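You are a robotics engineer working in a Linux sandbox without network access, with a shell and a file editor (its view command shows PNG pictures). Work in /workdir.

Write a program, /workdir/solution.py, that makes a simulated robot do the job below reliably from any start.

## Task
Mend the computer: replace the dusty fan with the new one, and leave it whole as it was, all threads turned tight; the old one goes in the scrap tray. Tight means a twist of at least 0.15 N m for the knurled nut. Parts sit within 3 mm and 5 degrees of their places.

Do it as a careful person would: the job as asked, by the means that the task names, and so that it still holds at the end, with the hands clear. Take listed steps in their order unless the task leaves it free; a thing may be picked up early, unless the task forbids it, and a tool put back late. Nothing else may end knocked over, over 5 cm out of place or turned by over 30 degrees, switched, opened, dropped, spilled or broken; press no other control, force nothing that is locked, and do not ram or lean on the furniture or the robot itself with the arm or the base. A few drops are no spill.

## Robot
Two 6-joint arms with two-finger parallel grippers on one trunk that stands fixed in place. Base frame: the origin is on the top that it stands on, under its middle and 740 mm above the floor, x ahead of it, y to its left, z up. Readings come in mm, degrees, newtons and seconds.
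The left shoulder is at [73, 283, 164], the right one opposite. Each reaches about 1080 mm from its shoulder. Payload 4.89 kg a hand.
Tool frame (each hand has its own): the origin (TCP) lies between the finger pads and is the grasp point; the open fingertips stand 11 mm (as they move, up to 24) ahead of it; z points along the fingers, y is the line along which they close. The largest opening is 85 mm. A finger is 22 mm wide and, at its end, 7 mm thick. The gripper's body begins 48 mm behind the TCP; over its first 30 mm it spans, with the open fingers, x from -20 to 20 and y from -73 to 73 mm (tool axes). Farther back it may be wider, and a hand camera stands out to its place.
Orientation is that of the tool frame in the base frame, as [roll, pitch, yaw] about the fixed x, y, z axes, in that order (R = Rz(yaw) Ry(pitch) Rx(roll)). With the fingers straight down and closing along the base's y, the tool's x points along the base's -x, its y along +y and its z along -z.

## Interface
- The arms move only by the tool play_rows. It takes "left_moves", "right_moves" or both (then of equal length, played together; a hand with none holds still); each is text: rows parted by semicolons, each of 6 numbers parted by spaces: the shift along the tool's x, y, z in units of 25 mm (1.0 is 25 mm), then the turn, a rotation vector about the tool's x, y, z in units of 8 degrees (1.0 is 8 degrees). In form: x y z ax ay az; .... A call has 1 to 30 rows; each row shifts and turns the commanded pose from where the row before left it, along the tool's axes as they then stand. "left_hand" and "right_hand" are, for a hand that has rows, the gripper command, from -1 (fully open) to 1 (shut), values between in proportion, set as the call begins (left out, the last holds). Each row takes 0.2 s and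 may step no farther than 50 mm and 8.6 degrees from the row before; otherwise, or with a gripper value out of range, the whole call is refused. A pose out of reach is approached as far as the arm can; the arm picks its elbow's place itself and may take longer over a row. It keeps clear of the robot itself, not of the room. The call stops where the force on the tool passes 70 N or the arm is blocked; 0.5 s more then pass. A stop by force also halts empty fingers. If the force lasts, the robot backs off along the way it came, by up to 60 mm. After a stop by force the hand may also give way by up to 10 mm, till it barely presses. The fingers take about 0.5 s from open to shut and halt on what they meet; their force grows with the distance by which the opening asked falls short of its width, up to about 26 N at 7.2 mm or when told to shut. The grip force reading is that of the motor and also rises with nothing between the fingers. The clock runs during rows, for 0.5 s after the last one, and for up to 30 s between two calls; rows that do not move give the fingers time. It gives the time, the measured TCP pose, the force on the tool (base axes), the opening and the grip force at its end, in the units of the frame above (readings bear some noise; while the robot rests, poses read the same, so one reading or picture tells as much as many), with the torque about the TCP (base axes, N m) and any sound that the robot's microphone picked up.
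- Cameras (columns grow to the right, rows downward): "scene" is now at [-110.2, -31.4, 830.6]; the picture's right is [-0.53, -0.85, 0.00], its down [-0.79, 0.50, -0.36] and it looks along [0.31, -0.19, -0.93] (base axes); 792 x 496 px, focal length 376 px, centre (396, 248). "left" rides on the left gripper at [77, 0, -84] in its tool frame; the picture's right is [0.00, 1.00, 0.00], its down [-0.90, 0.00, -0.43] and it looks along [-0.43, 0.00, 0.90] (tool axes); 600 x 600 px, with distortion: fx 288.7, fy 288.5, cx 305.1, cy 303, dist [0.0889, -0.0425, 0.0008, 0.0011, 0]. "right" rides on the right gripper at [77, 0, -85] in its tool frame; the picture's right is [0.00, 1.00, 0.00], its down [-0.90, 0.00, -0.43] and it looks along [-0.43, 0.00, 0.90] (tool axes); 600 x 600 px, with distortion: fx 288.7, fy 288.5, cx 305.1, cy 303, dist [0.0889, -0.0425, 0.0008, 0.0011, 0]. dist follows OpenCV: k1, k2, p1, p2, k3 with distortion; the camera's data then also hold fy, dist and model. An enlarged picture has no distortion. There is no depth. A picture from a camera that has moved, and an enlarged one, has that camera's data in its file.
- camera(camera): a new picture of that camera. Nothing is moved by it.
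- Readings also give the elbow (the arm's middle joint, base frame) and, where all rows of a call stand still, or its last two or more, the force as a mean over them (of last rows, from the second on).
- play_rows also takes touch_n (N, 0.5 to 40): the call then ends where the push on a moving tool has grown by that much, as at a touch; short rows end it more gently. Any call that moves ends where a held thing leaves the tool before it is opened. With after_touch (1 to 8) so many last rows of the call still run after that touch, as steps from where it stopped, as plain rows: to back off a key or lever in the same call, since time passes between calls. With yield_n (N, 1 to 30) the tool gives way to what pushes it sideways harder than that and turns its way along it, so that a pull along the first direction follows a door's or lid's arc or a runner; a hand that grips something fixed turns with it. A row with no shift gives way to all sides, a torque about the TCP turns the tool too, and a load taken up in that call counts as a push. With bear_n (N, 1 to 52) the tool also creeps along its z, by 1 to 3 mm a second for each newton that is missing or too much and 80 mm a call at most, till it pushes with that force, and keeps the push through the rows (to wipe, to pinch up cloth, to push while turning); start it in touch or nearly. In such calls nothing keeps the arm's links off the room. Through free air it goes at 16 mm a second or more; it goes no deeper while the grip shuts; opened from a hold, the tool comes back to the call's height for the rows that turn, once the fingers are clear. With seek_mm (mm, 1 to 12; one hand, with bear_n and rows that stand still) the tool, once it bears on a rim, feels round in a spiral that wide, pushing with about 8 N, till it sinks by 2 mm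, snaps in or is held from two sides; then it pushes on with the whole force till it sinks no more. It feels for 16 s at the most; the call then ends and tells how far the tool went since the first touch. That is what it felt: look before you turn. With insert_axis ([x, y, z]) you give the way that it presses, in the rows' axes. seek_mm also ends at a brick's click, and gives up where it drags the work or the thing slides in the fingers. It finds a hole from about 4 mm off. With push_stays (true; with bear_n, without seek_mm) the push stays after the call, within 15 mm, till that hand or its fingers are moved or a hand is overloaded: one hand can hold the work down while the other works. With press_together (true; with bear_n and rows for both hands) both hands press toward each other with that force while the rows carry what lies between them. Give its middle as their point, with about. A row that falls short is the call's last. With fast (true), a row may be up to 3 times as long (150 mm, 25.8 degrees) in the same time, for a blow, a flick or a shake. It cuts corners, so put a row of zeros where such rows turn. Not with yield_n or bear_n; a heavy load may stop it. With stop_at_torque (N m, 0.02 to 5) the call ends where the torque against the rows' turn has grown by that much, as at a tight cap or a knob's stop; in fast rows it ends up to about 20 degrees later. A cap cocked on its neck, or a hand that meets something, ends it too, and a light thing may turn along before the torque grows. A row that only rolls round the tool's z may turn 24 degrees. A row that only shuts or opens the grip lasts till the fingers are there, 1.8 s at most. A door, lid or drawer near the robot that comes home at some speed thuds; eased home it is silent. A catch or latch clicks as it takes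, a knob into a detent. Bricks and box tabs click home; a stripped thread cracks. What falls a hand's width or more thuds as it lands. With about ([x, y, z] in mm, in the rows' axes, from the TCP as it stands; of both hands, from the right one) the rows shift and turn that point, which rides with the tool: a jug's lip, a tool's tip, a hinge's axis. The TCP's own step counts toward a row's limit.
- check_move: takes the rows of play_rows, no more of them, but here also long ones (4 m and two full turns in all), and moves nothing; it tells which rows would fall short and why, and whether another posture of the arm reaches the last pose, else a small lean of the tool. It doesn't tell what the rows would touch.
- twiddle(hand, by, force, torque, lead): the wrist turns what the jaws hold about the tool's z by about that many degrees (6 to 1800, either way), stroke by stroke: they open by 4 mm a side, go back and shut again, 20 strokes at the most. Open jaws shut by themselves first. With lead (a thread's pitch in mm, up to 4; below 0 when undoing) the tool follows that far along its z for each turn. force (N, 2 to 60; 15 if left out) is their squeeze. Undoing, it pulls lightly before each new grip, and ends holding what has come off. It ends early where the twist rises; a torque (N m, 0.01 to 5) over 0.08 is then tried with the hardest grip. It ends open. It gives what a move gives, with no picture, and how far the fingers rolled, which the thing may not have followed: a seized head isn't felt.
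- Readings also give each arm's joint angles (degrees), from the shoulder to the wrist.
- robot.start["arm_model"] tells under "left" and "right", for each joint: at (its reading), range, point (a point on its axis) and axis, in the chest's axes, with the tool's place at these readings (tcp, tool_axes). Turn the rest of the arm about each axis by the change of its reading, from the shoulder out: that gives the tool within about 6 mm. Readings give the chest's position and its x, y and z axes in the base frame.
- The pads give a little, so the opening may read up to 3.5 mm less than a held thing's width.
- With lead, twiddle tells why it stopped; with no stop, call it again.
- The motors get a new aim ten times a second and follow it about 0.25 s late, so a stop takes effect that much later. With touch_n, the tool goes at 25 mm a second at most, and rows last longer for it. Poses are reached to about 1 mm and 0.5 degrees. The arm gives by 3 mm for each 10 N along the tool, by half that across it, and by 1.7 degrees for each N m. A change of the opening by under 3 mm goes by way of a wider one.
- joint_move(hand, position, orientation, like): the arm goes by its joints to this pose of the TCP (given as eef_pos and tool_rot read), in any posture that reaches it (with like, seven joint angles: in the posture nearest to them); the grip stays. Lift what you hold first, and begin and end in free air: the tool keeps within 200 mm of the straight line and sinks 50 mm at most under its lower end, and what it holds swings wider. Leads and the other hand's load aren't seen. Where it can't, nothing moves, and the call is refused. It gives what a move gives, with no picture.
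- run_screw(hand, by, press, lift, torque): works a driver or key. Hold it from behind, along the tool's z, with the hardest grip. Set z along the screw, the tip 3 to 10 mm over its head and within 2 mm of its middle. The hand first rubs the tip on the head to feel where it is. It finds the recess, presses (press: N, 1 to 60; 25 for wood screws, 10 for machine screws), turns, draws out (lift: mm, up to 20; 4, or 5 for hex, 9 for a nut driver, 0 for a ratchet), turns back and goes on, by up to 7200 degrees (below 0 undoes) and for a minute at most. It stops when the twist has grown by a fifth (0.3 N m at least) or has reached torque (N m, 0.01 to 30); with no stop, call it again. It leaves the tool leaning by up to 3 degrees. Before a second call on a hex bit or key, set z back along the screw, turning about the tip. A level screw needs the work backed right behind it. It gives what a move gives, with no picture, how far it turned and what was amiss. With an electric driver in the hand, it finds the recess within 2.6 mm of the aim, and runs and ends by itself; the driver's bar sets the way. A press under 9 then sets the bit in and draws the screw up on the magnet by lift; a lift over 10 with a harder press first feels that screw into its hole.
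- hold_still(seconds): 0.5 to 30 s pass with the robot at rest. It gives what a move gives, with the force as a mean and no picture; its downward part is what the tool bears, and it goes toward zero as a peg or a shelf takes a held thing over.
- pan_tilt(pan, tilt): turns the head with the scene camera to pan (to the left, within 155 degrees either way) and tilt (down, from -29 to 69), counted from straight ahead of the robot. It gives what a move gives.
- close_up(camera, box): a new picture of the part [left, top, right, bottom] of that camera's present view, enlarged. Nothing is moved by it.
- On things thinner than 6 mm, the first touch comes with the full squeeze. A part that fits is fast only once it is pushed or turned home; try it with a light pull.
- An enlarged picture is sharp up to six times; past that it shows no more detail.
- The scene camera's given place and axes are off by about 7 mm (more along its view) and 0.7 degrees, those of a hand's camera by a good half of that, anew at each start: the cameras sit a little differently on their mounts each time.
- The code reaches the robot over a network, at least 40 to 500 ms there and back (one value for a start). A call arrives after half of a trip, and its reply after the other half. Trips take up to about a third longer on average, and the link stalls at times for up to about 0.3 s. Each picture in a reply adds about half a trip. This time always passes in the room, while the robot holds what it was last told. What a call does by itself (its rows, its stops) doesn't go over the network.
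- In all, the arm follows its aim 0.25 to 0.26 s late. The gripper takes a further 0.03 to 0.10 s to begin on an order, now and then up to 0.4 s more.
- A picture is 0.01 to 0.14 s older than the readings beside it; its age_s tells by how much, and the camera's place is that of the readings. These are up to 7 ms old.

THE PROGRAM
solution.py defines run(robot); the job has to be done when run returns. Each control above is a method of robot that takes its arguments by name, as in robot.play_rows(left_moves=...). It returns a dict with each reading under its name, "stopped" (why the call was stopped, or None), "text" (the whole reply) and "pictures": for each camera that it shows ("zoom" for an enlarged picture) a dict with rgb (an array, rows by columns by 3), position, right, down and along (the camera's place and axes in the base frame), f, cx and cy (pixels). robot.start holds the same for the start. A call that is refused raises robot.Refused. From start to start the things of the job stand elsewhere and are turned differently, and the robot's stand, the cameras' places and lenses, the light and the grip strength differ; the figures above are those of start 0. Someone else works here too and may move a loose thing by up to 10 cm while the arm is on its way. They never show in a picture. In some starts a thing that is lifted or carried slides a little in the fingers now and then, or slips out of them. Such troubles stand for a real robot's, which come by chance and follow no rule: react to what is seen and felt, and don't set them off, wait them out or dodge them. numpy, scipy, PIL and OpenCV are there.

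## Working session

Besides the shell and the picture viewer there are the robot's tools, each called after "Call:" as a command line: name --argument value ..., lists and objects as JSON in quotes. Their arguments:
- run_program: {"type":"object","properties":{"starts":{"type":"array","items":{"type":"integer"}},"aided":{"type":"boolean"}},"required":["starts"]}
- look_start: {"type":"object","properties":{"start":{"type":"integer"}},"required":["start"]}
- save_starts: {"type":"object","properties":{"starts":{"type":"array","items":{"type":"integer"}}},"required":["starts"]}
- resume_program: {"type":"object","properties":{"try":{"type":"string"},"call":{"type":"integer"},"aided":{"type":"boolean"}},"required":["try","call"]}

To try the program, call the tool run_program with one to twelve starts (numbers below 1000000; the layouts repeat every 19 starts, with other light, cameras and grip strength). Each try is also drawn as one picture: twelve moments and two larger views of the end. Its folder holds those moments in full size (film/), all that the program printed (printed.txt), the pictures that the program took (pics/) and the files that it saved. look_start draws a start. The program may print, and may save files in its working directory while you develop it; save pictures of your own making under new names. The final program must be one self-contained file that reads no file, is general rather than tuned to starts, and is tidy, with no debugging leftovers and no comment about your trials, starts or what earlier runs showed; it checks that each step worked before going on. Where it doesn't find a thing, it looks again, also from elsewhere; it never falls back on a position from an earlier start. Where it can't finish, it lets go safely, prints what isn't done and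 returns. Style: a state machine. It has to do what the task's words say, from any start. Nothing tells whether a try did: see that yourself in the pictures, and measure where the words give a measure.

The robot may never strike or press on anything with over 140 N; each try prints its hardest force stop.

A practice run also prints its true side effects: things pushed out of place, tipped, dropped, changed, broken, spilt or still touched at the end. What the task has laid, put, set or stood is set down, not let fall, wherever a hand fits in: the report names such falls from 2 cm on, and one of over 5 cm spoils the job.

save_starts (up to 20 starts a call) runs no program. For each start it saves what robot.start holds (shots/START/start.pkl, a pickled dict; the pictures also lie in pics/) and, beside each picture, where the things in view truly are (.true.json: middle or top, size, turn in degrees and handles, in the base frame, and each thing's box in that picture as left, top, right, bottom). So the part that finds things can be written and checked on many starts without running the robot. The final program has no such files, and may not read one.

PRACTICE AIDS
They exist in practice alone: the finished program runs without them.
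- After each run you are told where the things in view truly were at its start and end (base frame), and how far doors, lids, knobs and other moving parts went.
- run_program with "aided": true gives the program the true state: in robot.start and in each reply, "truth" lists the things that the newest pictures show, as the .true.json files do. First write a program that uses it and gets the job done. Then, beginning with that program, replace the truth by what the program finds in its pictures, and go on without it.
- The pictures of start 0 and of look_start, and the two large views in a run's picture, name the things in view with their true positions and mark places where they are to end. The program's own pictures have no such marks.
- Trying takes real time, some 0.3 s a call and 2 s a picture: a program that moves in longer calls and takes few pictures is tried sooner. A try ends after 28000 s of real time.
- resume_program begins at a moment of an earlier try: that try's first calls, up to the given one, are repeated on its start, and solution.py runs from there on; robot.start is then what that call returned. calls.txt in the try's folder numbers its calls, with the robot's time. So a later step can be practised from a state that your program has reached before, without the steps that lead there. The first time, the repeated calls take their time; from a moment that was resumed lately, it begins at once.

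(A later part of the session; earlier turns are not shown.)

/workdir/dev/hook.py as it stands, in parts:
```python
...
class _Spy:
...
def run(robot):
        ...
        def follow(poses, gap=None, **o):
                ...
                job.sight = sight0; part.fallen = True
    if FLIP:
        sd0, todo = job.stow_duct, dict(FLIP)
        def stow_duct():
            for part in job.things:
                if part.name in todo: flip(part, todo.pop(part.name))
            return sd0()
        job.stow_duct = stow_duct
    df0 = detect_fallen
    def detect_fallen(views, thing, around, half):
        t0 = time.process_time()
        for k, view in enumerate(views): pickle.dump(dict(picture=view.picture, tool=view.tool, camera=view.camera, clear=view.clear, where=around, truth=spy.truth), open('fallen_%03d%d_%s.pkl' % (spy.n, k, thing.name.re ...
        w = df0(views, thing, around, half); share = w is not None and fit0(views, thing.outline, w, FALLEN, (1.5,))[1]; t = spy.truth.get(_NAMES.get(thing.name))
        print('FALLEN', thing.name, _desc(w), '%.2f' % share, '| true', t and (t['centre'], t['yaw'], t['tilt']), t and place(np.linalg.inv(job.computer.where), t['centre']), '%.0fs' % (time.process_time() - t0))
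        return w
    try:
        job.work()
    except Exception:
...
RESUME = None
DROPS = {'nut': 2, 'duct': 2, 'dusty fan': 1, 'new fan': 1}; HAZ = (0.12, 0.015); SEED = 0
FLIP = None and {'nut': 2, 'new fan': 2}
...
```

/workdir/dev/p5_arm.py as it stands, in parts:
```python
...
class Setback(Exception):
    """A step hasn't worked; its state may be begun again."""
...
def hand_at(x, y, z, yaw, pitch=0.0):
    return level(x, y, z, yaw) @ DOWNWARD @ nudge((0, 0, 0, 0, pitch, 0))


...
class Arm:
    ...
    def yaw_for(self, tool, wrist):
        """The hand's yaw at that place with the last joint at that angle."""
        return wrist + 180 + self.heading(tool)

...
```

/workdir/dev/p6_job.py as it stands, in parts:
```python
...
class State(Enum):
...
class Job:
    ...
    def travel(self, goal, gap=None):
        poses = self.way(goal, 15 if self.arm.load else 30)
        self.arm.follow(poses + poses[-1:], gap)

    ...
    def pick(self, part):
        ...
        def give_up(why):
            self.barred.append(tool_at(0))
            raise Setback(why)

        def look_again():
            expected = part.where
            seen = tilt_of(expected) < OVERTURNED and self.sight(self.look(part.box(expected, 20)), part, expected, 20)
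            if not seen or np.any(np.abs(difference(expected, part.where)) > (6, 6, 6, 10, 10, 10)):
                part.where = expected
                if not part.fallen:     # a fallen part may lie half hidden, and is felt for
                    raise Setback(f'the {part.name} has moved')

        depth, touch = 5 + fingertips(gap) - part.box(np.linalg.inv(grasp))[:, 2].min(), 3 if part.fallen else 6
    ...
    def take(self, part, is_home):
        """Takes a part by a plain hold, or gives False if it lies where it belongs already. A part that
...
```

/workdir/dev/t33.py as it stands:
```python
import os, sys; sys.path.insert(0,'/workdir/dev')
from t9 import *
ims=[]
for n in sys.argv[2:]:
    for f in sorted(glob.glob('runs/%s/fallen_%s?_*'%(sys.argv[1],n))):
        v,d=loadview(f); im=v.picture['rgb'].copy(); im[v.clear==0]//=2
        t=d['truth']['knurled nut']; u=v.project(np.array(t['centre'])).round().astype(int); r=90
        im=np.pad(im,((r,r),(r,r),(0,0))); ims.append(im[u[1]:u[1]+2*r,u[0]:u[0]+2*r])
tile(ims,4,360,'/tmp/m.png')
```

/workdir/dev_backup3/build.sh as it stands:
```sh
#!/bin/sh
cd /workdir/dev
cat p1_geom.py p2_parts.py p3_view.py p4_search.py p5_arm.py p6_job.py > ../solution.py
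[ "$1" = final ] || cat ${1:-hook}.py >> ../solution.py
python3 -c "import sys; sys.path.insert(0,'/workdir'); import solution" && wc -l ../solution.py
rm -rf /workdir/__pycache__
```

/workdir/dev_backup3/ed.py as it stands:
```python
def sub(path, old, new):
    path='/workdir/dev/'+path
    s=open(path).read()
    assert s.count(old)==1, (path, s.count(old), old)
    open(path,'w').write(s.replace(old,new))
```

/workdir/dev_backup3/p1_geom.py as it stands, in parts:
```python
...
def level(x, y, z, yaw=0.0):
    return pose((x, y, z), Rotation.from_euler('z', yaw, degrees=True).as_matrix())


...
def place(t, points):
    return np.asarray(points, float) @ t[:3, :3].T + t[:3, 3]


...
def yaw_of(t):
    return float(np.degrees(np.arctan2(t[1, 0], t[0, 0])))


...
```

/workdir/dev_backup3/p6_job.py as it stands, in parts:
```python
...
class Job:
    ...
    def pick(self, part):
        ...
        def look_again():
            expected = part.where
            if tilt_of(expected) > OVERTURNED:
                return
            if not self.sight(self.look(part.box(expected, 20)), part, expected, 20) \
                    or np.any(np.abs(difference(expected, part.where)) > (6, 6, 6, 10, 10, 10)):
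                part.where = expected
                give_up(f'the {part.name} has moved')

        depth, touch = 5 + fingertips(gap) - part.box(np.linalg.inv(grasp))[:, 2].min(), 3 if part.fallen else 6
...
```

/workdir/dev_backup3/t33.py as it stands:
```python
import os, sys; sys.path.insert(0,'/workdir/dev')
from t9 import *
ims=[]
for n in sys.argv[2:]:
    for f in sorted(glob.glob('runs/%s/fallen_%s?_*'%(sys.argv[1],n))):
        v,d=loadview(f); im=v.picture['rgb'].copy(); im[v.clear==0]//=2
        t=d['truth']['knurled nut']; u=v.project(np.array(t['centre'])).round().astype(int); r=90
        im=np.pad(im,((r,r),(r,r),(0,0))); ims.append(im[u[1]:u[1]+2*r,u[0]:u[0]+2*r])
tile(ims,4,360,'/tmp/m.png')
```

```bash
cd /workdir/dev; python3 - <<'EOF'
from ed import sub
f='p6_job.py'
sub(f,'''                    raise Setback(f'the {part.name} has moved')
''','''                    give_up(f'the {part.name} has moved')
''')
f='hook.py'
sub(f,'''    df0 = detect_fallen
''','''    if JUGGLE:
        global TRIES
        TRIES = 1000
        jr = np.random.default_rng(int(abs(robot.start['pictures']['scene']['position'][0]) * 1000) + SEED)
        def juggled(name, part, st):
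            f0, c = getattr(job, name), dict(left=JUGGLE.get(part.name, 0), fails=0)
            def g():
                try:
                    nxt = f0()
                except Setback:
                    c['fails'] += 1
                    if c['fails'] > 10: print('JUGGLE FAILED', part.name); return State.DONE
                    raise
                if nxt is State.UNSCREW: return nxt
                print('JUGGLE ok', part.name, 'after', c['fails'] - 1); c['fails'] = 0
                if not c['left']:
                    return State.DONE if part.name == list(JUGGLE)[-1] else nxt
                c['left'] -= 1
                job.take(part, lambda: False)
                x, y = jr.uniform(*JUGGLE_AREA)
                at = job.computer.where @ level(x, y, 0)
                job.travel(hand_at(*at[:2, 3], 0, yaw_of(job.arm.aim)) if part is job.nut else hand_at(*at[:2, 3], 0, job.arm.yaw_for(at, jr.uniform(-100, 100))))
                print('DROP', part.name, 'at', place(np.linalg.inv(job.computer.where), (job.arm.pose @ job.arm.held)[:3, 3]))
                job.arm.follow([job.arm.aim] * 3, job.arm.gap + 10)
                c['fails'] = 1
                job.arm.follow([job.arm.aim] * 3, 0)
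            setattr(job, name, g)
        juggled('stow_nut', job.nut, State.STOW_NUT); juggled('stow_duct', job.duct, State.STOW_DUCT); juggled('scrap_fan', job.old_fan, State.SCRAP_FAN)
    df0 = detect_fallen
''')
sub(f,"DROPS = {'nut'","JUGGLE = {'nut': 8}; JUGGLE_AREA = ((-20, -20), (105, 105))\nDROPS = None and {'nut'")
EOF
cat sum.sh; ./build.sh
```

```text
#!/bin/sh
# states only where something happened
for r in "$@"; do echo "#### $r"; grep -E "^==|^Trying|^While|^Not done|seek_mm|left the tool|sound|heard|Error|^MOVED|^SLIP|^DROP|^FALLEN|leant|^FLIP|^GRASP${X:+|$X}" $r/printed.txt | sed "s/{'camera': 'left', 'box'://; s/stopped in row/STOP/; s/^ *//" | cut -c1-${W:-130} | awk '/^==/{st=$2; next}{print st": " $0}' | grep -v "slipped\|SLIP" | uniq | head -${N:-40}; done
1696 ../solution.py
```

```bash
cd /workdir/dev; sed -i 's/|^FLIP|/|^FLIP|^JUGGLE|/' sum.sh
```

```text
(no output)
```

Call:
run_program --starts '[108,104,106,111]' --aided true

```text
start 108: the program ran to its end; ended at 2266 s after 1059 calls; force stops 0; side effects: none; picture: runs/032_start108/film.png
truly, at the start (base frame, mm): fan middle [113.0, -72.0, 18.0], turned 62.0 degrees; air duct middle [146.0, 132.0, 46.0], turned -90.0 degrees; knurled nut middle [146.0, 100.0, 60.0], turned -90.0 degrees; dusty fan middle [146.0, 160.0, 43.0], turned -90.0 degrees; scrap tray top [134.0, -227.0, 4.0], turned -97.0 degrees; computer leaflet middle [500.0, 514.0, 133.0], turned -91.0 degrees; vice screw bar middle [740.0, 125.0, 106.0], turned to 0.0 degrees (shut 0.0, open 200.0); balance pan middle [820.0, 621.0, 153.0], turned 0.0 degrees; vice jaw middle [740.0, 199.0, 130.0], slid to -0.0 (shut 0.0, open 80.0); red patch lead middle [270.0, 530.0, 2.0];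 yellow patch lead middle [270.0, 594.0, 2.0]; lab balance tare button middle [880.0, 501.0, 121.0], slid to -0.0 (shut 0.0, open 2.0)
truly, at the end (base frame, mm): fan middle [113.0, -72.0, 18.0], turned 62.0 degrees; air duct middle [145.0, 132.0, 46.0], turned -91.0 degrees; knurled nut middle [373.0, 132.0, 7.0], turned -41.0 degrees; dusty fan middle [145.0, 160.0, 43.0], turned -91.0 degrees; scrap tray top [134.0, -227.0, 4.0], turned -97.0 degrees; repair board middle [199.0, 70.0, 5.0], turned -90.0 degrees; class computer middle [163.0, 129.0, 37.0], turned -91.0 degrees; vice screw bar middle [740.0, 125.0, 106.0], turned to 0.0 degrees (shut 0.0, open 200.0); vice jaw middle [740.0, 199.0, 130.0], slid to -0.0 (shut 0.0, open 80.0); computer leaflet middle [500.0, 514.0, 133.0], turned -91.0 degrees; red patch lead middle [270.0, 530.0, 2.0]; scrap tray middle [134.0, -227.0, 13.0], turned -97.0 degrees
truly, parts that move: vice screw bar turns from 0 (shut) to 200 (open) degrees: 0 at the start, 0 to 0 on the way, 0 at the end; vice jaw slides from 0 (shut) to 80 (open) mm: -0 at the start, -0 to -0 on the way, -0 at the end; lab balance tare button slides from 0 (shut) to 2 (open) mm: -0 at the start, -0 to -0 on the way, -0 at the end

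start 104: the program ran to its end; ended at 1433 s after 667 calls; force stops 0; side effects: none; picture: runs/032_start104/film.png
truly, at the start (base frame, mm): fan middle [246.0, -76.0, 18.0], turned 154.0 degrees; air duct middle [246.0, 132.0, 46.0], turned -90.0 degrees; knurled nut middle [246.0, 100.0, 60.0], turned -90.0 degrees; dusty fan middle [246.0, 160.0, 43.0], turned -90.0 degrees; scrap tray top [266.0, -231.0, 4.0], turned -90.0 degrees; computer leaflet middle [606.0, 515.0, 133.0], turned -90.0 degrees; balance pan middle [920.0, 622.0, 153.0], turned 0.0 degrees; vice jaw middle [840.0, 200.0, 130.0], slid to -0.0 (shut 0.0, open 80.0); lab balance tare button middle [980.0, 501.0, 121.0], slid to -0.0 (shut 0.0, open 2.0); red patch lead middle [370.0, 530.0, 2.0]; lab balance side door middle [1021.0, 620.0, 252.0], slid to 0.0 (shut 0.0, open 108.0); scrap tray middle [266.0, -231.0, 13.0], turned -90.0 degrees; repair board middle [299.0, 70.0, 5.0], turned -90.0 degrees; yellow patch lead middle [370.0, 594.0, 2.0]; vice screw bar middle [840.0, 125.0, 106.0], turned to 0.0 degrees (shut 0.0, open 200.0)
truly, at the end (base frame, mm): fan middle [246.0, -76.0, 18.0], turned 154.0 degrees; air duct middle [245.0, 133.0, 46.0], turned -91.0 degrees; knurled nut middle [492.0, 132.0, 7.0], turned 93.0 degrees; dusty fan middle [245.0, 161.0, 43.0], turned -91.0 degrees; scrap tray top [266.0, -231.0, 4.0], turned -90.0 degrees; repair board middle [299.0, 70.0, 5.0], turned -90.0 degrees; class computer middle [263.0, 131.0, 37.0], turned -91.0 degrees; vice screw bar middle [840.0, 125.0, 106.0], turned to 0.0 degrees (shut 0.0, open 200.0); vice jaw middle [840.0, 200.0, 130.0], slid to -0.0 (shut 0.0, open 80.0); computer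 leaflet middle [606.0, 515.0, 133.0], turned -90.0 degrees; scrap tray middle [266.0, -231.0, 13.0], turned -90.0 degrees
truly, parts that move: vice jaw slides from 0 (shut) to 80 (open) mm: -0 at the start, -0 to -0 on the way, -0 at the end; lab balance tare button slides from 0 (shut) to 2 (open) mm: -0 at the start, -0 to -0 on the way, -0 at the end; lab balance side door slides from 0 (shut) to 108 (open) mm: 0 at the start, 0 to 0 on the way, 0 at the end; vice screw bar turns from 0 (shut) to 200 (open) degrees: 0 at the start, 0 to 0 on the way, 0 at the end

start 106: the program ran to its end; ended at 1161 s after 641 calls; force stops 0; side effects: none; picture: runs/032_start106/film.png
truly, at the start (base frame, mm): fan middle [278.0, -78.0, 18.0], turned -85.0 degrees; air duct middle [196.0, 132.0, 46.0], turned -90.0 degrees; knurled nut middle [196.0, 100.0, 60.0], turned -90.0 degrees; dusty fan middle [196.0, 160.0, 43.0], turned -90.0 degrees; scrap tray top [152.0, -229.0, 4.0], turned -83.0 degrees; computer leaflet middle [556.0, 515.0, 133.0], turned -90.0 degrees; vice jaw middle [790.0, 199.0, 130.0], slid to -0.0 (shut 0.0, open 80.0); vice screw bar middle [790.0, 125.0, 106.0], turned to 0.0 degrees (shut 0.0, open 200.0); balance pan middle [870.0, 621.0, 153.0], turned 0.0 degrees; lab balance tare button middle [930.0, 501.0, 121.0], slid to -0.0 (shut 0.0, open 2.0); red patch lead middle [320.0, 530.0, 2.0]; lab balance side door middle [972.0, 620.0, 252.0], slid to 0.0 (shut 0.0, open 108.0); yellow patch lead middle [320.0, 594.0, 2.0]
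truly, at the end (base frame, mm): fan middle [278.0, -78.0, 18.0], turned -85.0 degrees; air duct middle [194.0, 133.0, 46.0], turned -91.0 degrees; knurled nut middle [424.0, 132.0, 7.0], turned 175.0 degrees; dusty fan middle [195.0, 161.0, 43.0], turned -91.0 degrees; scrap tray top [152.0, -229.0, 4.0], turned -83.0 degrees; repair board middle [249.0, 70.0, 5.0], turned -90.0 degrees; class computer middle [213.0, 131.0, 37.0], turned -91.0 degrees; vice screw bar middle [790.0, 125.0, 106.0], turned to 0.0 degrees (shut 0.0, open 200.0); vice jaw middle [790.0, 199.0, 130.0], slid to -0.0 (shut 0.0, open 80.0); computer leaflet middle [556.0, 515.0, 133.0], turned -90.0 degrees
truly, parts that move: vice jaw slides from 0 (shut) to 80 (open) mm: -0 at the start, -0 to -0 on the way, -0 at the end; vice screw bar turns from 0 (shut) to 200 (open) degrees: 0 at the start, 0 to 0 on the way, 0 at the end; lab balance tare button slides from 0 (shut) to 2 (open) mm: -0 at the start, -0 to -0 on the way, -0 at the end; lab balance side door slides from 0 (shut) to 108 (open) mm: 0 at the start, 0 to 0 on the way, 0 at the end

start 111: the program ran to its end; ended at 2561 s after 1019 calls; force stops 0; side effects: none; picture: runs/032_start111/film.png
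truly, at the start (base frame, mm): fan middle [156.0, -7.0, 18.0], turned 144.0 degrees; air duct middle [196.0, 132.0, 46.0], turned -90.0 degrees; knurled nut middle [196.0, 100.0, 60.0], turned -90.0 degrees; dusty fan middle [196.0, 160.0, 43.0], turned -90.0 degrees; scrap tray top [192.0, -232.0, 4.0], turned -93.0 degrees; computer leaflet middle [556.0, 515.0, 133.0], turned -90.0 degrees; balance pan middle [870.0, 621.0, 153.0], turned 0.0 degrees; lab balance tare button middle [930.0, 501.0, 121.0], slid to -0.0 (shut 0.0, open 2.0); vice screw bar middle [790.0, 125.0, 106.0], turned to 0.0 degrees (shut 0.0, open 200.0); vice jaw middle [790.0, 199.0, 130.0], slid to -0.0 (shut 0.0, open 80.0); lab balance side door middle [972.0, 620.0, 252.0], slid to 0.0 (shut 0.0, open 108.0); red patch lead middle [320.0, 530.0, 2.0]; yellow patch lead middle [320.0, 594.0, 2.0]; black patch lead middle [320.0, 658.0, 2.0]
truly, at the end (base frame, mm): fan middle [156.0, -7.0, 18.0], turned 144.0 degrees; air duct middle [195.0, 134.0, 46.0], turned -91.0 degrees; knurled nut middle [426.0, 131.0, 7.0], turned 58.0 degrees; dusty fan middle [195.0, 161.0, 43.0], turned -90.0 degrees; scrap tray top [192.0, -232.0, 4.0], turned -93.0 degrees; repair board middle [249.0, 70.0, 5.0], turned -90.0 degrees; class computer middle [213.0, 131.0, 37.0], turned -91.0 degrees; vice screw bar middle [790.0, 125.0, 106.0], turned to 0.0 degrees (shut 0.0, open 200.0); vice jaw middle [790.0, 199.0, 130.0], slid to -0.0 (shut 0.0, open 80.0); computer leaflet middle [556.0, 515.0, 133.0], turned -90.0 degrees; scrap tray middle [192.0, -232.0, 13.0], turned -93.0 degrees
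truly, parts that move: lab balance tare button slides from 0 (shut) to 2 (open) mm: -0 at the start, -0 to -0 on the way, -0 at the end; vice screw bar turns from 0 (shut) to 200 (open) degrees: 0 at the start, 0 to 0 on the way, 0 at the end; vice jaw slides from 0 (shut) to 80 (open) mm: -0 at the start, -0 to -0 on the way, -0 at the end; lab balance side door slides from 0 (shut) to 108 (open) mm: 0 at the start, 0 to 0 on the way, 0 at the end
```

```bash
cd /workdir; W=200 N=200 dev/sum.sh runs/032_start* | sed 's/^STOW_NUT: //; s/Trying to put the nut aside/T/' | sed -E 's/FALLEN nut (\[[^]]*\]|None) (yaw [-0-9.]+ )?/F /; s/\| true \(\[[^]]*\], [-0-9.]+,/| /; s/GRASP nut tilt [0-9]+ /G /; s/at \[[^]]*\] room/room/' | cut -c1-100 | awk '/^DROP|^####/{printf "\n%s", $0; next} /^JUGGLE/{printf "  => %s", $0; next} /^T|^UNS/{printf "\n     %s", $0; next} /^F/{printf "\n   %s", $0; next} {printf "  %s", $0}' | grep -v "tilt 9[0-9]\.[0-9] 0\.9.*-[34][0-9]\.[0-9]\]\|^$" | cut -c1-175 | head -130
```

```text
#### runs/032_start104  => JUGGLE ok nut after -1
DROP nut at [90.6 -0.5 15.4]
   F tilt 1.4 0.86 |  0) [ 91.5  -0.4 -12.6] 32s  G turn 161 gap 32 held pitch -0 hand tilt 1 room 8.6 4s  => JUGGLE ok nut after 0
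DROP nut at [ 1.6 19.1 30.8]
   F tilt 0.9 0.86 |  0) [ 0.9 18.9  6.5] 5s  G turn 77 gap 42 held pitch 0 hand tilt 1 room 5.2 4s  => JUGGLE ok nut after 0
DROP nut at [35.9 23.8 33.3]
   F tilt 0.4 0.89 |  0) [35.9 24.1  6.6] 6s  G turn 84 gap 42 held pitch 0 hand tilt 0 room 5.8 4s  => JUGGLE ok nut after 0
DROP nut at [ 4.8  7.4 33.5]
   F tilt 4.8 0.83 |  0) [-8.1 -1.1  6.6] 36s  G turn 53 gap 42 held pitch -0 hand tilt 5 room 4.2 6s  => JUGGLE ok nut after 0
DROP nut at [ 11.3 -14.7  31.5]
   F tilt 2.5 0.87 |  0) [ 10.7 -14.8   6.5] 35s  G turn 389 gap 42 held pitch 0 hand tilt 3 room 4.4 5s  => JUGGLE ok nut after 0
DROP nut at [-4.9 64.2 16.7]
   F tilt 0.5 0.89 |  0) [ -4.9  64.  -20.5] 6s  G turn 284 gap 42 held pitch -0 hand tilt 1 room 4.0 5s  => JUGGLE ok nut after 0
DROP nut at [98.1  2.4 10.2]
   F tilt 178.4 0.82 |  180) [126.6   2.7 -37.3] 37s  G turn -135 gap 42 held pitch 119 hand tilt 60 room 12.4 4s  => JUGGLE ok nut after 0
   F 0.00 |  90) [ -2.1 245.4 -40.5] 32s
   F 0.00 |  90) [ -2.1 245.4 -40.5] 33s
   F 0.00 |  90) [ -2.1 245.4 -40.5] 31s
   F 0.00 |  90) [ -2.1 245.4 -40.5] 35s
   F tilt 89.8 0.80 |  90) [ -2.1 245.4 -40.5] 38s  G turn -134 gap 32 held pitch 45 hand tilt 52 room 2.3 5s
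     T: the fingers have missed the nut.
   F tilt 87.4 0.86 |  90) [-18.9 260.8 -40.3] 31s  G turn 201 gap 32 held pitch 57 hand tilt 41 room 3.4 4s
     T: the fingers have missed the nut.
   F tilt 90.2 0.87 |  90) [-28.4 264.8 -41.4] 34s  G turn 201 gap 32 held pitch 60 hand tilt 41 room 2.9 5s
     T: the fingers have missed the nut.
   F tilt 2.9 0.79 |  0) [-59.1 282.7 -46.5] 35s  G turn 88 gap 42 held pitch -0 hand tilt 3 room 5.4 4s  => JUGGLE ok nut after 1
#### runs/032_start106  => JUGGLE ok nut after -1
DROP nut at [70.4 -2.7 25.6]
   F tilt 38.3 0.86 |  42) [ 68.3   1.  -22.3] 33s  G turn 0 gap 42 held pitch -0 hand tilt 21 room 5.3 8s
     T: the fingers have missed the nut.
   F 0.00 |  90) [ 71.5   7.8 -19.9] 32s
   F tilt 94.8 0.85 |  90) [ 71.5   7.8 -19.9] 34s  G turn 0 gap 42 held pitch -136 hand tilt 15 room 2.7 4s  => JUGGLE ok nut after 1
   F tilt 92.7 0.89 |  90) [-15.6 228.2 -40. ] 11s  G turn 386 gap 42 held pitch -78 hand tilt 33 room 2.6 3s
     T: the fingers have missed the nut.
   F tilt 90.5 0.89 |  90) [-33.1 223.7 -40.1] 15s  G turn -177 gap 42 held pitch 90 hand tilt 0 room 6.4 5s  => JUGGLE ok nut after -1
   F tilt 1.4 0.92 |  0) [  1.2 220.7 -46.1] 5s  G turn 172 gap 42 held pitch -0 hand tilt 1 room 6.2 4s  #253 t=612 rows15  -> [345.4, 77.3, 62.1] [-179.9, -0.9, 105.0] F[0.1
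   F tilt 0.4 0.94 |  0) [ 13.3 203.5 -46.3] 5s  G turn 77 gap 42 held pitch 0 hand tilt 0 room 6.4 5s  => JUGGLE ok nut after -1
DROP nut at [73.7 48.4 19.2]
   F tilt 1.1 0.97 |  0) [ 71.8  49.8 -25.3] 7s  G turn 0 gap 42 held pitch 30 hand tilt 30 room 2.0 5s  #313 t=740 rows3 {'left_hand': 1.0} -> [243.2, 44.9, 55.4] [-179.9, 30
     T: STOP 3 (left hand): the held thing left the tool; the commanded pose is now the measured one.
   F tilt 0.1 0.95 |  0) [ 61.6  44.8 -25.3] 6s  G turn 52 gap 32 held pitch -0 hand tilt 0 room 4.5 5s  => JUGGLE ok nut after 1
DROP nut at [48.3 78.   3.3]
   F tilt 0.4 0.96 |  0) [ 48.1  78.2 -13.2] 6s  G turn 67 gap 42 held pitch -0 hand tilt 0 room 4.9 5s  => JUGGLE ok nut after 0
DROP nut at [-2.9 26.4 22.3]
   F tilt 0.3 0.99 |  0) [-1.9 27.1  6.6] 5s  G turn 379 gap 42 held pitch 0 hand tilt 0 room 5.5 4s  => JUGGLE ok nut after 0
DROP nut at [-14.7 -12.   22.1]
   F tilt 1.3 0.95 |  0) [-11.9 -19.1   6.7] 6s  G turn -20 gap 42 held pitch -0 hand tilt 1 room 5.9 5s  => JUGGLE ok nut after 0
DROP nut at [30.2 83.   2.6]
   F tilt 0.2 0.99 |  0) [ 31.2  82.1 -13.1] 5s  G turn 456 gap 42 held pitch 0 hand tilt 0 room 5.1 4s  => JUGGLE ok nut after 0
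#### runs/032_start108  => JUGGLE ok nut after -1
DROP nut at [21.5 30.  29.8]
   F tilt 179.3 0.88 |  180) [ 21.8  56.  -25.1] 33s  G turn 474 gap 32 held pitch 119 hand tilt 60 room 3.2 4s
     T: the fingers find no room beside the nut.
   F tilt 179.2 0.92 |  180) [ 22.   56.5 -24.8] 20s  G turn 0 gap 42 held pitch 151 hand tilt 30 room 3.4 3s
     T: the fingers have missed the nut.
   F tilt 178.8 0.90 |  180) [ 22.1  57.3 -25. ] 12s  G turn -85 gap 42 held pitch 164 hand tilt 15 room 2.0 4s  => JUGGLE ok nut after 2
   F tilt 177.8 0.97 |  180) [ -0.7 238.  -45.8] 4s  G turn 54 gap 42 held pitch 119 hand tilt 60 room 3.4 4s
   F tilt 94.1 0.83 |  90) [  2.5 220.4 -39.6] 30s  G turn 179 gap 42 held pitch 34 hand tilt 60 room 3.8 4s
DROP nut at [-12.4  60.   20.8]
   F 0.00 |  90) [-22.2  56.6 -13.6] 34s
   F tilt 84.3 0.83 |  90) [-22.2  56.6 -13.6] 38s  G turn 152 gap 32 held pitch 53 hand tilt 41 room 2.9 5s
     T: the fingers have missed the nut.
   F 0.00 |  90) [-32.2  54.4 -14.6] 37s
   F tilt 84.9 0.84 |  90) [-32.2  54.4 -14.6] 37s  G turn 0 gap 42 held pitch -67 hand tilt 15 room 3.4 4s  => JUGGLE ok nut after 1
   F tilt 1.3 0.89 |  0) [  3.7 238.2 -45.7] 6s  G turn 117 gap 42 held pitch 0 hand tilt 1 room 7.1 4s
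DROP nut at [25.  97.1  3.3]
   F tilt 178.6 0.98 |  180) [ 24.6 125.6 -35.6] 4s  G turn -125 gap 42 held pitch 119 hand tilt 60 room 14.0 4s  => JUGGLE ok nut after 0
   F tilt 94.2 0.90 |  90) [  3.  225.2 -40. ] 28s  G turn -138 gap 32 held pitch 65 hand tilt 41 room 3.6 5s
     T: the fingers have missed the nut.
   F 0.00 |  90) [-97.8 235.  -39.7] 35s
   F 0.00 |  90) [-97.8 235.  -39.7] 40s
   F tilt 89.0 0.80 |  90) [-97.8 235.  -39.7] 30s  G turn 0 gap 42 held pitch 19 hand tilt 60 room 2.6 5s
     T: the nut is not where it was put.
   F tilt 86.8 0.78 |  90) [ -4.6 226.1 -39.7] 33s  G turn 0 gap 42 held pitch -71 hand tilt 15 room 4.7 5s  => JUGGLE ok nut after 0
   F tilt 1.1 0.89 |  0) [  0.6 217.3 -45.6] 3s  G turn 115 gap 42 held pitch -0 hand tilt 1 room 6.9 5s
     T: the fingers have missed the nut.
   F tilt 0.6 0.87 |  0) [ 88.9 202.8 -45.5] 18s  G turn -61 gap 42 held pitch -0 hand tilt 1 room 6.9 5s  => JUGGLE ok nut after -1
DROP nut at [99.5 -2.1  8.3]
   F tilt 178.5 0.96 |  180) [127.4  -2.1 -35.8] 4s  G turn 150 gap 42 held pitch 119 hand tilt 60 room 3.7 5s  => JUGGLE ok nut after 0
   F tilt 94.2 0.87 |  90) [ -2.  224.6 -39.7] 32s  G turn 198 gap 32 held pitch 65 hand tilt 41 room 3.5 5s  #638 t=1719 rows5 {'touch_n': 12} -> [376.3, 118.2, 49.5] [146.1,
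   F tilt 179.0 0.94 |  180) [-52.9 190.1 -45.7] 4s  G turn 55 gap 42 held pitch 120 hand tilt 60 room 4.2 4s
     T: the fingers find no room beside the nut.
   F tilt 179.2 0.93 |  180) [-53.  189.7 -45.8] 5s  G turn 22 gap 42 held pitch 120 hand tilt 60 room 4.0 5s
     T: the fingers have missed the nut.
   F tilt 178.7 0.97 |  180) [-69.1 191.7 -45.6] 7s  G turn -52 gap 42 held pitch 119 hand tilt 60 room 3.7 4s
     T: the fingers find no room beside the nut.
   F tilt 179.0 0.94 |  180) [-68.9 191.3 -45.8] 6s  G turn 40 gap 42 held pitch 121 hand tilt 60 room 3.5 4s
     T: the fingers find no room beside the nut.
   F tilt 178.5 0.95 |  180) [-69.  191.6 -45.6] 5s  G turn 56 gap 42 held pitch 136 hand tilt 45 room 4.4 3s  #748 t=1983 rows3 {'left_hand': 1.0} -> [322.8, 191.0, 30.1] [17
     T: STOP 3 (left hand): the held thing left the tool; the commanded pose is now the measured one.
   F tilt 178.6 0.96 |  180) [-68.8 220.6 -45.9] 5s  G turn -68 gap 42 held pitch 120 hand tilt 60 room 3.3 4s  => JUGGLE ok nut after 4
   F tilt 95.0 0.87 |  90) [ -4.6 225.9 -40.8] 35s  G turn 203 gap 42 held pitch 66 hand tilt 41 room 3.0 5s
     T: the fingers have missed the nut.
   F tilt 94.5 0.85 |  90) [ -9.3 226.  -39.6] 32s  G turn 201 gap 42 held pitch 65 hand tilt 41 room 2.5 4s
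     T: the fingers have missed the nut.
   F tilt 0.8 0.92 |  0) [-29.4 211.8 -45.7] 5s  G turn 94 gap 42 held pitch -0 hand tilt 1 room 6.7 4s  => JUGGLE ok nut after 0
#### runs/032_start111  => JUGGLE ok nut after -1
DROP nut at [25.2 31.1 31. ]
   F tilt 0.2 0.91 |  0) [ 15.2  46.8 -25. ] 5s  G turn 0 gap 42 held pitch 0 hand tilt 0 room 3.7 5s  => JUGGLE ok nut after 0
DROP nut at [67.8  1.7 30.6]
   F tilt 54.1 0.90 |  57) [ 79.8   2.2 -20.2] 6s  G turn 29 gap 42 held pitch -54 hand tilt 0 room 2.3 7s  => JUGGLE ok nut after 0
   F tilt 1.9 0.91 |  0) [  1.9 230.8 -46.1] 4s  G turn 151 gap 42 held pitch 0 hand tilt 2 room 6.1 5s
DROP nut at [58.2 87.7  1.9]
   F tilt 5.5 1.00 |  6) [ 58.3  86.8 -12.3] 5s  G turn 116 gap 42 held pitch 0 hand tilt 6 room 5.2 6s  => JUGGLE ok nut after 0
DROP nut at [86.7 76.5  2.8]  #257 t=571 rows3 {'left_hand': 1.0} -> [271.4, 44.0, 72.7] [179.4, 0.2, 18.5] F[0.5, 0.2, 1.3] Tz0.0
   F tilt 16.7 0.95 |  17) [ 80.7  76.1 -14.2] 6s  G turn 103 gap 42 held pitch 0 hand tilt 17 room 4.6 7s  => JUGGLE ok nut after 0
DROP nut at [ 37.6 -11.3  34.4]
   F 0.00 |  122) [ 34.6 -46.6 -18.1] 37s
   F 0.00 |  122) [ 34.6 -46.6 -18.1] 38s
   F 0.00 |  122) [ 34.6 -46.6 -18.1] 36s
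   F 0.00 |  122) [ 34.6 -46.6 -18.1] 32s
     T: the nut is nowhere to be seen.
   F 0.00 |  122) [ 34.6 -46.6 -18.1] 31s
   F 0.00 |  122) [ 34.6 -46.6 -18.1] 37s
   F 0.00 |  122) [ 34.6 -46.6 -18.1] 35s
   F 0.00 |  122) [ 34.6 -46.6 -18.1] 38s
   F 0.00 |  122) [ 34.6 -46.6 -18.1] 32s
     T: the nut is nowhere to be seen.
   F 0.00 |  122) [ 34.6 -46.6 -18.1] 39s
   F 0.00 |  122) [ 34.6 -46.6 -18.1] 34s
   F 0.00 |  122) [ 34.6 -46.6 -18.1] 27s
   F 0.00 |  122) [ 34.6 -46.6 -18.1] 42s
   F 0.00 |  122) [ 34.6 -46.6 -18.1] 31s
     T: the nut is nowhere to be seen.
   F tilt 168.6 0.81 |  122) [ 34.6 -46.6 -18.1] 37s  G turn 177 gap 42 held pitch 124 hand tilt 45 room 0.0 7s
     T: the fingers have missed the nut.
   F 0.00 |  122) [ 34.9 -46.6 -18.1] 33s
   F 0.00 |  122) [ 34.9 -46.6 -18.1] 39s
   F 0.00 |  122) [ 34.9 -46.6 -18.1] 35s
   F 0.00 |  122) [ 34.9 -46.6 -18.1] 36s
```

```bash
cd /workdir; cat dev/vis.py | head -30; W=200 N=300 dev/sum.sh runs/032_start111 | tail -32 | sed 's/^STOW_NUT: //; s/Trying to put the nut aside/T/' | grep -v "None 0.00" | cut -c1-150; python3 dev/t33.py 032_start111 $(ls runs/032_start111/fallen_* | sed -E 's/.*fallen_([0-9]{3}).*/\1/' | uniq | sed -n '6,8p')
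```

```text
import os
DEBUG=False
_d=os.path.dirname(__file__)
for _f in ('p1_geom','p2_parts','p3_view','p4_search'):
    if os.path.exists(f'{_d}/{_f}.py'): exec(compile(open(f'{_d}/{_f}.py').read(),f'{_d}/{_f}.py','exec'))
def draw(view,outline,where,reach=0.8,scale=1):
    im=cv2.resize(view.picture['rgb'],None,fx=scale,fy=scale,interpolation=cv2.INTER_CUBIC)
    cl=cv2.resize(view.clear,None,fx=scale,fy=scale,interpolation=cv2.INTER_NEAREST)==0
    im[cl]=(im[cl]*0.6+np.array([60,0,60])).astype(np.uint8)
    m=Matches(view,outline,where,reach)
    for u in view.project(place(where,showing(outline,where,view)[:,:3])): cv2.circle(im,tuple(((u+.5)*scale-.5).round().astype(int).tolist()),1,(255,0,0),-1)
    if len(m.points):
        ok=np.abs(m.misses(where))<max(0.45,0.7*m.pixel)
        for u in view.project(place(where,m.points[ok,:3])): cv2.circle(im,tuple(((u+.5)*scale-.5).round().astype(int).tolist()),1,(0,255,0),-1)
    return im
def desc(T): return '%s yaw %.2f tilt %.2f'%(T[:3,3].round(2),yaw_of(T),tilt_of(T))
T: the nut is nowhere to be seen.
FALLEN nut [196.2 160.6  48.3] yaw 94.7 tilt 168.6 0.81 | true ([148.0, 100.0, 35.0], 87.0, 122) [ 34.6 -46.6 -18.1] 37s
GRASP nut tilt 169 turn 177 gap 42 held pitch 124 hand tilt 45 at [-15.8   0.9 -25.5] room 0.0 7s
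T: the fingers have missed the nut.
T: the nut is nowhere to be seen.
FALLEN nut [142.7  99.9  30.9] yaw 30.8 tilt 124.1 0.89 | true ([148.0, 100.0, 35.0], 87.0, 122) [ 34.9 -46.6 -18.1] 31s
GRASP nut tilt 124 turn -161 gap 42 held pitch 79 hand tilt 45 at [-18.6  -6.5  -9.2] room 2.4 4s
JUGGLE ok nut after 5
FALLEN nut [429.6 121.   13.7] yaw 83.7 tilt 2.0 0.92 | true ([430.0, 121.0, 7.0], 12.0, 0) [  8.9 234.9 -46. ] 5s
GRASP nut tilt 2 turn 185 gap 42 held pitch 0 hand tilt 2 at [-0.  0. 14.] room 6.1 5s
DROP nut at [-0.9 -4.2 26.9]
FALLEN nut [203.3 133.4  67.1] yaw -165.0 tilt 0.3 0.99 | true ([203.0, 133.0, 60.0], 16.0, 0) [0.6 7.8 6.8] 6s
GRASP nut tilt 0 turn 10 gap 42 held pitch 0 hand tilt 0 at [ 0. -0. 14.] room 5.7 5s
JUGGLE ok nut after 0
DROP nut at [70.5 -1.9 29.8]
FALLEN nut [238.7  87.8  35. ] yaw 113.3 tilt 0.7 0.90 | true ([239.0, 88.0, 28.0], 56.0, 0) [ 45.2  44.5 -25.2] 15s
GRASP nut tilt 1 turn 0 gap 42 held pitch 0 hand tilt 1 at [-0.  0. 14.] room 5.9 5s
JUGGLE ok nut after 0
DROP nut at [68.5 39.  23.2]
FALLEN nut [232.2  64.7  34.8] yaw -119.1 tilt 0.4 0.95 | true ([232.0, 65.0, 28.0], 58.0, 0) [ 68.3  38.3 -25. ] 7s
GRASP nut tilt 0 turn 225 gap 32 held pitch 0 hand tilt 0 at [-0. -0. 14.] room 2.0 5s
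JUGGLE ok nut after 0
```

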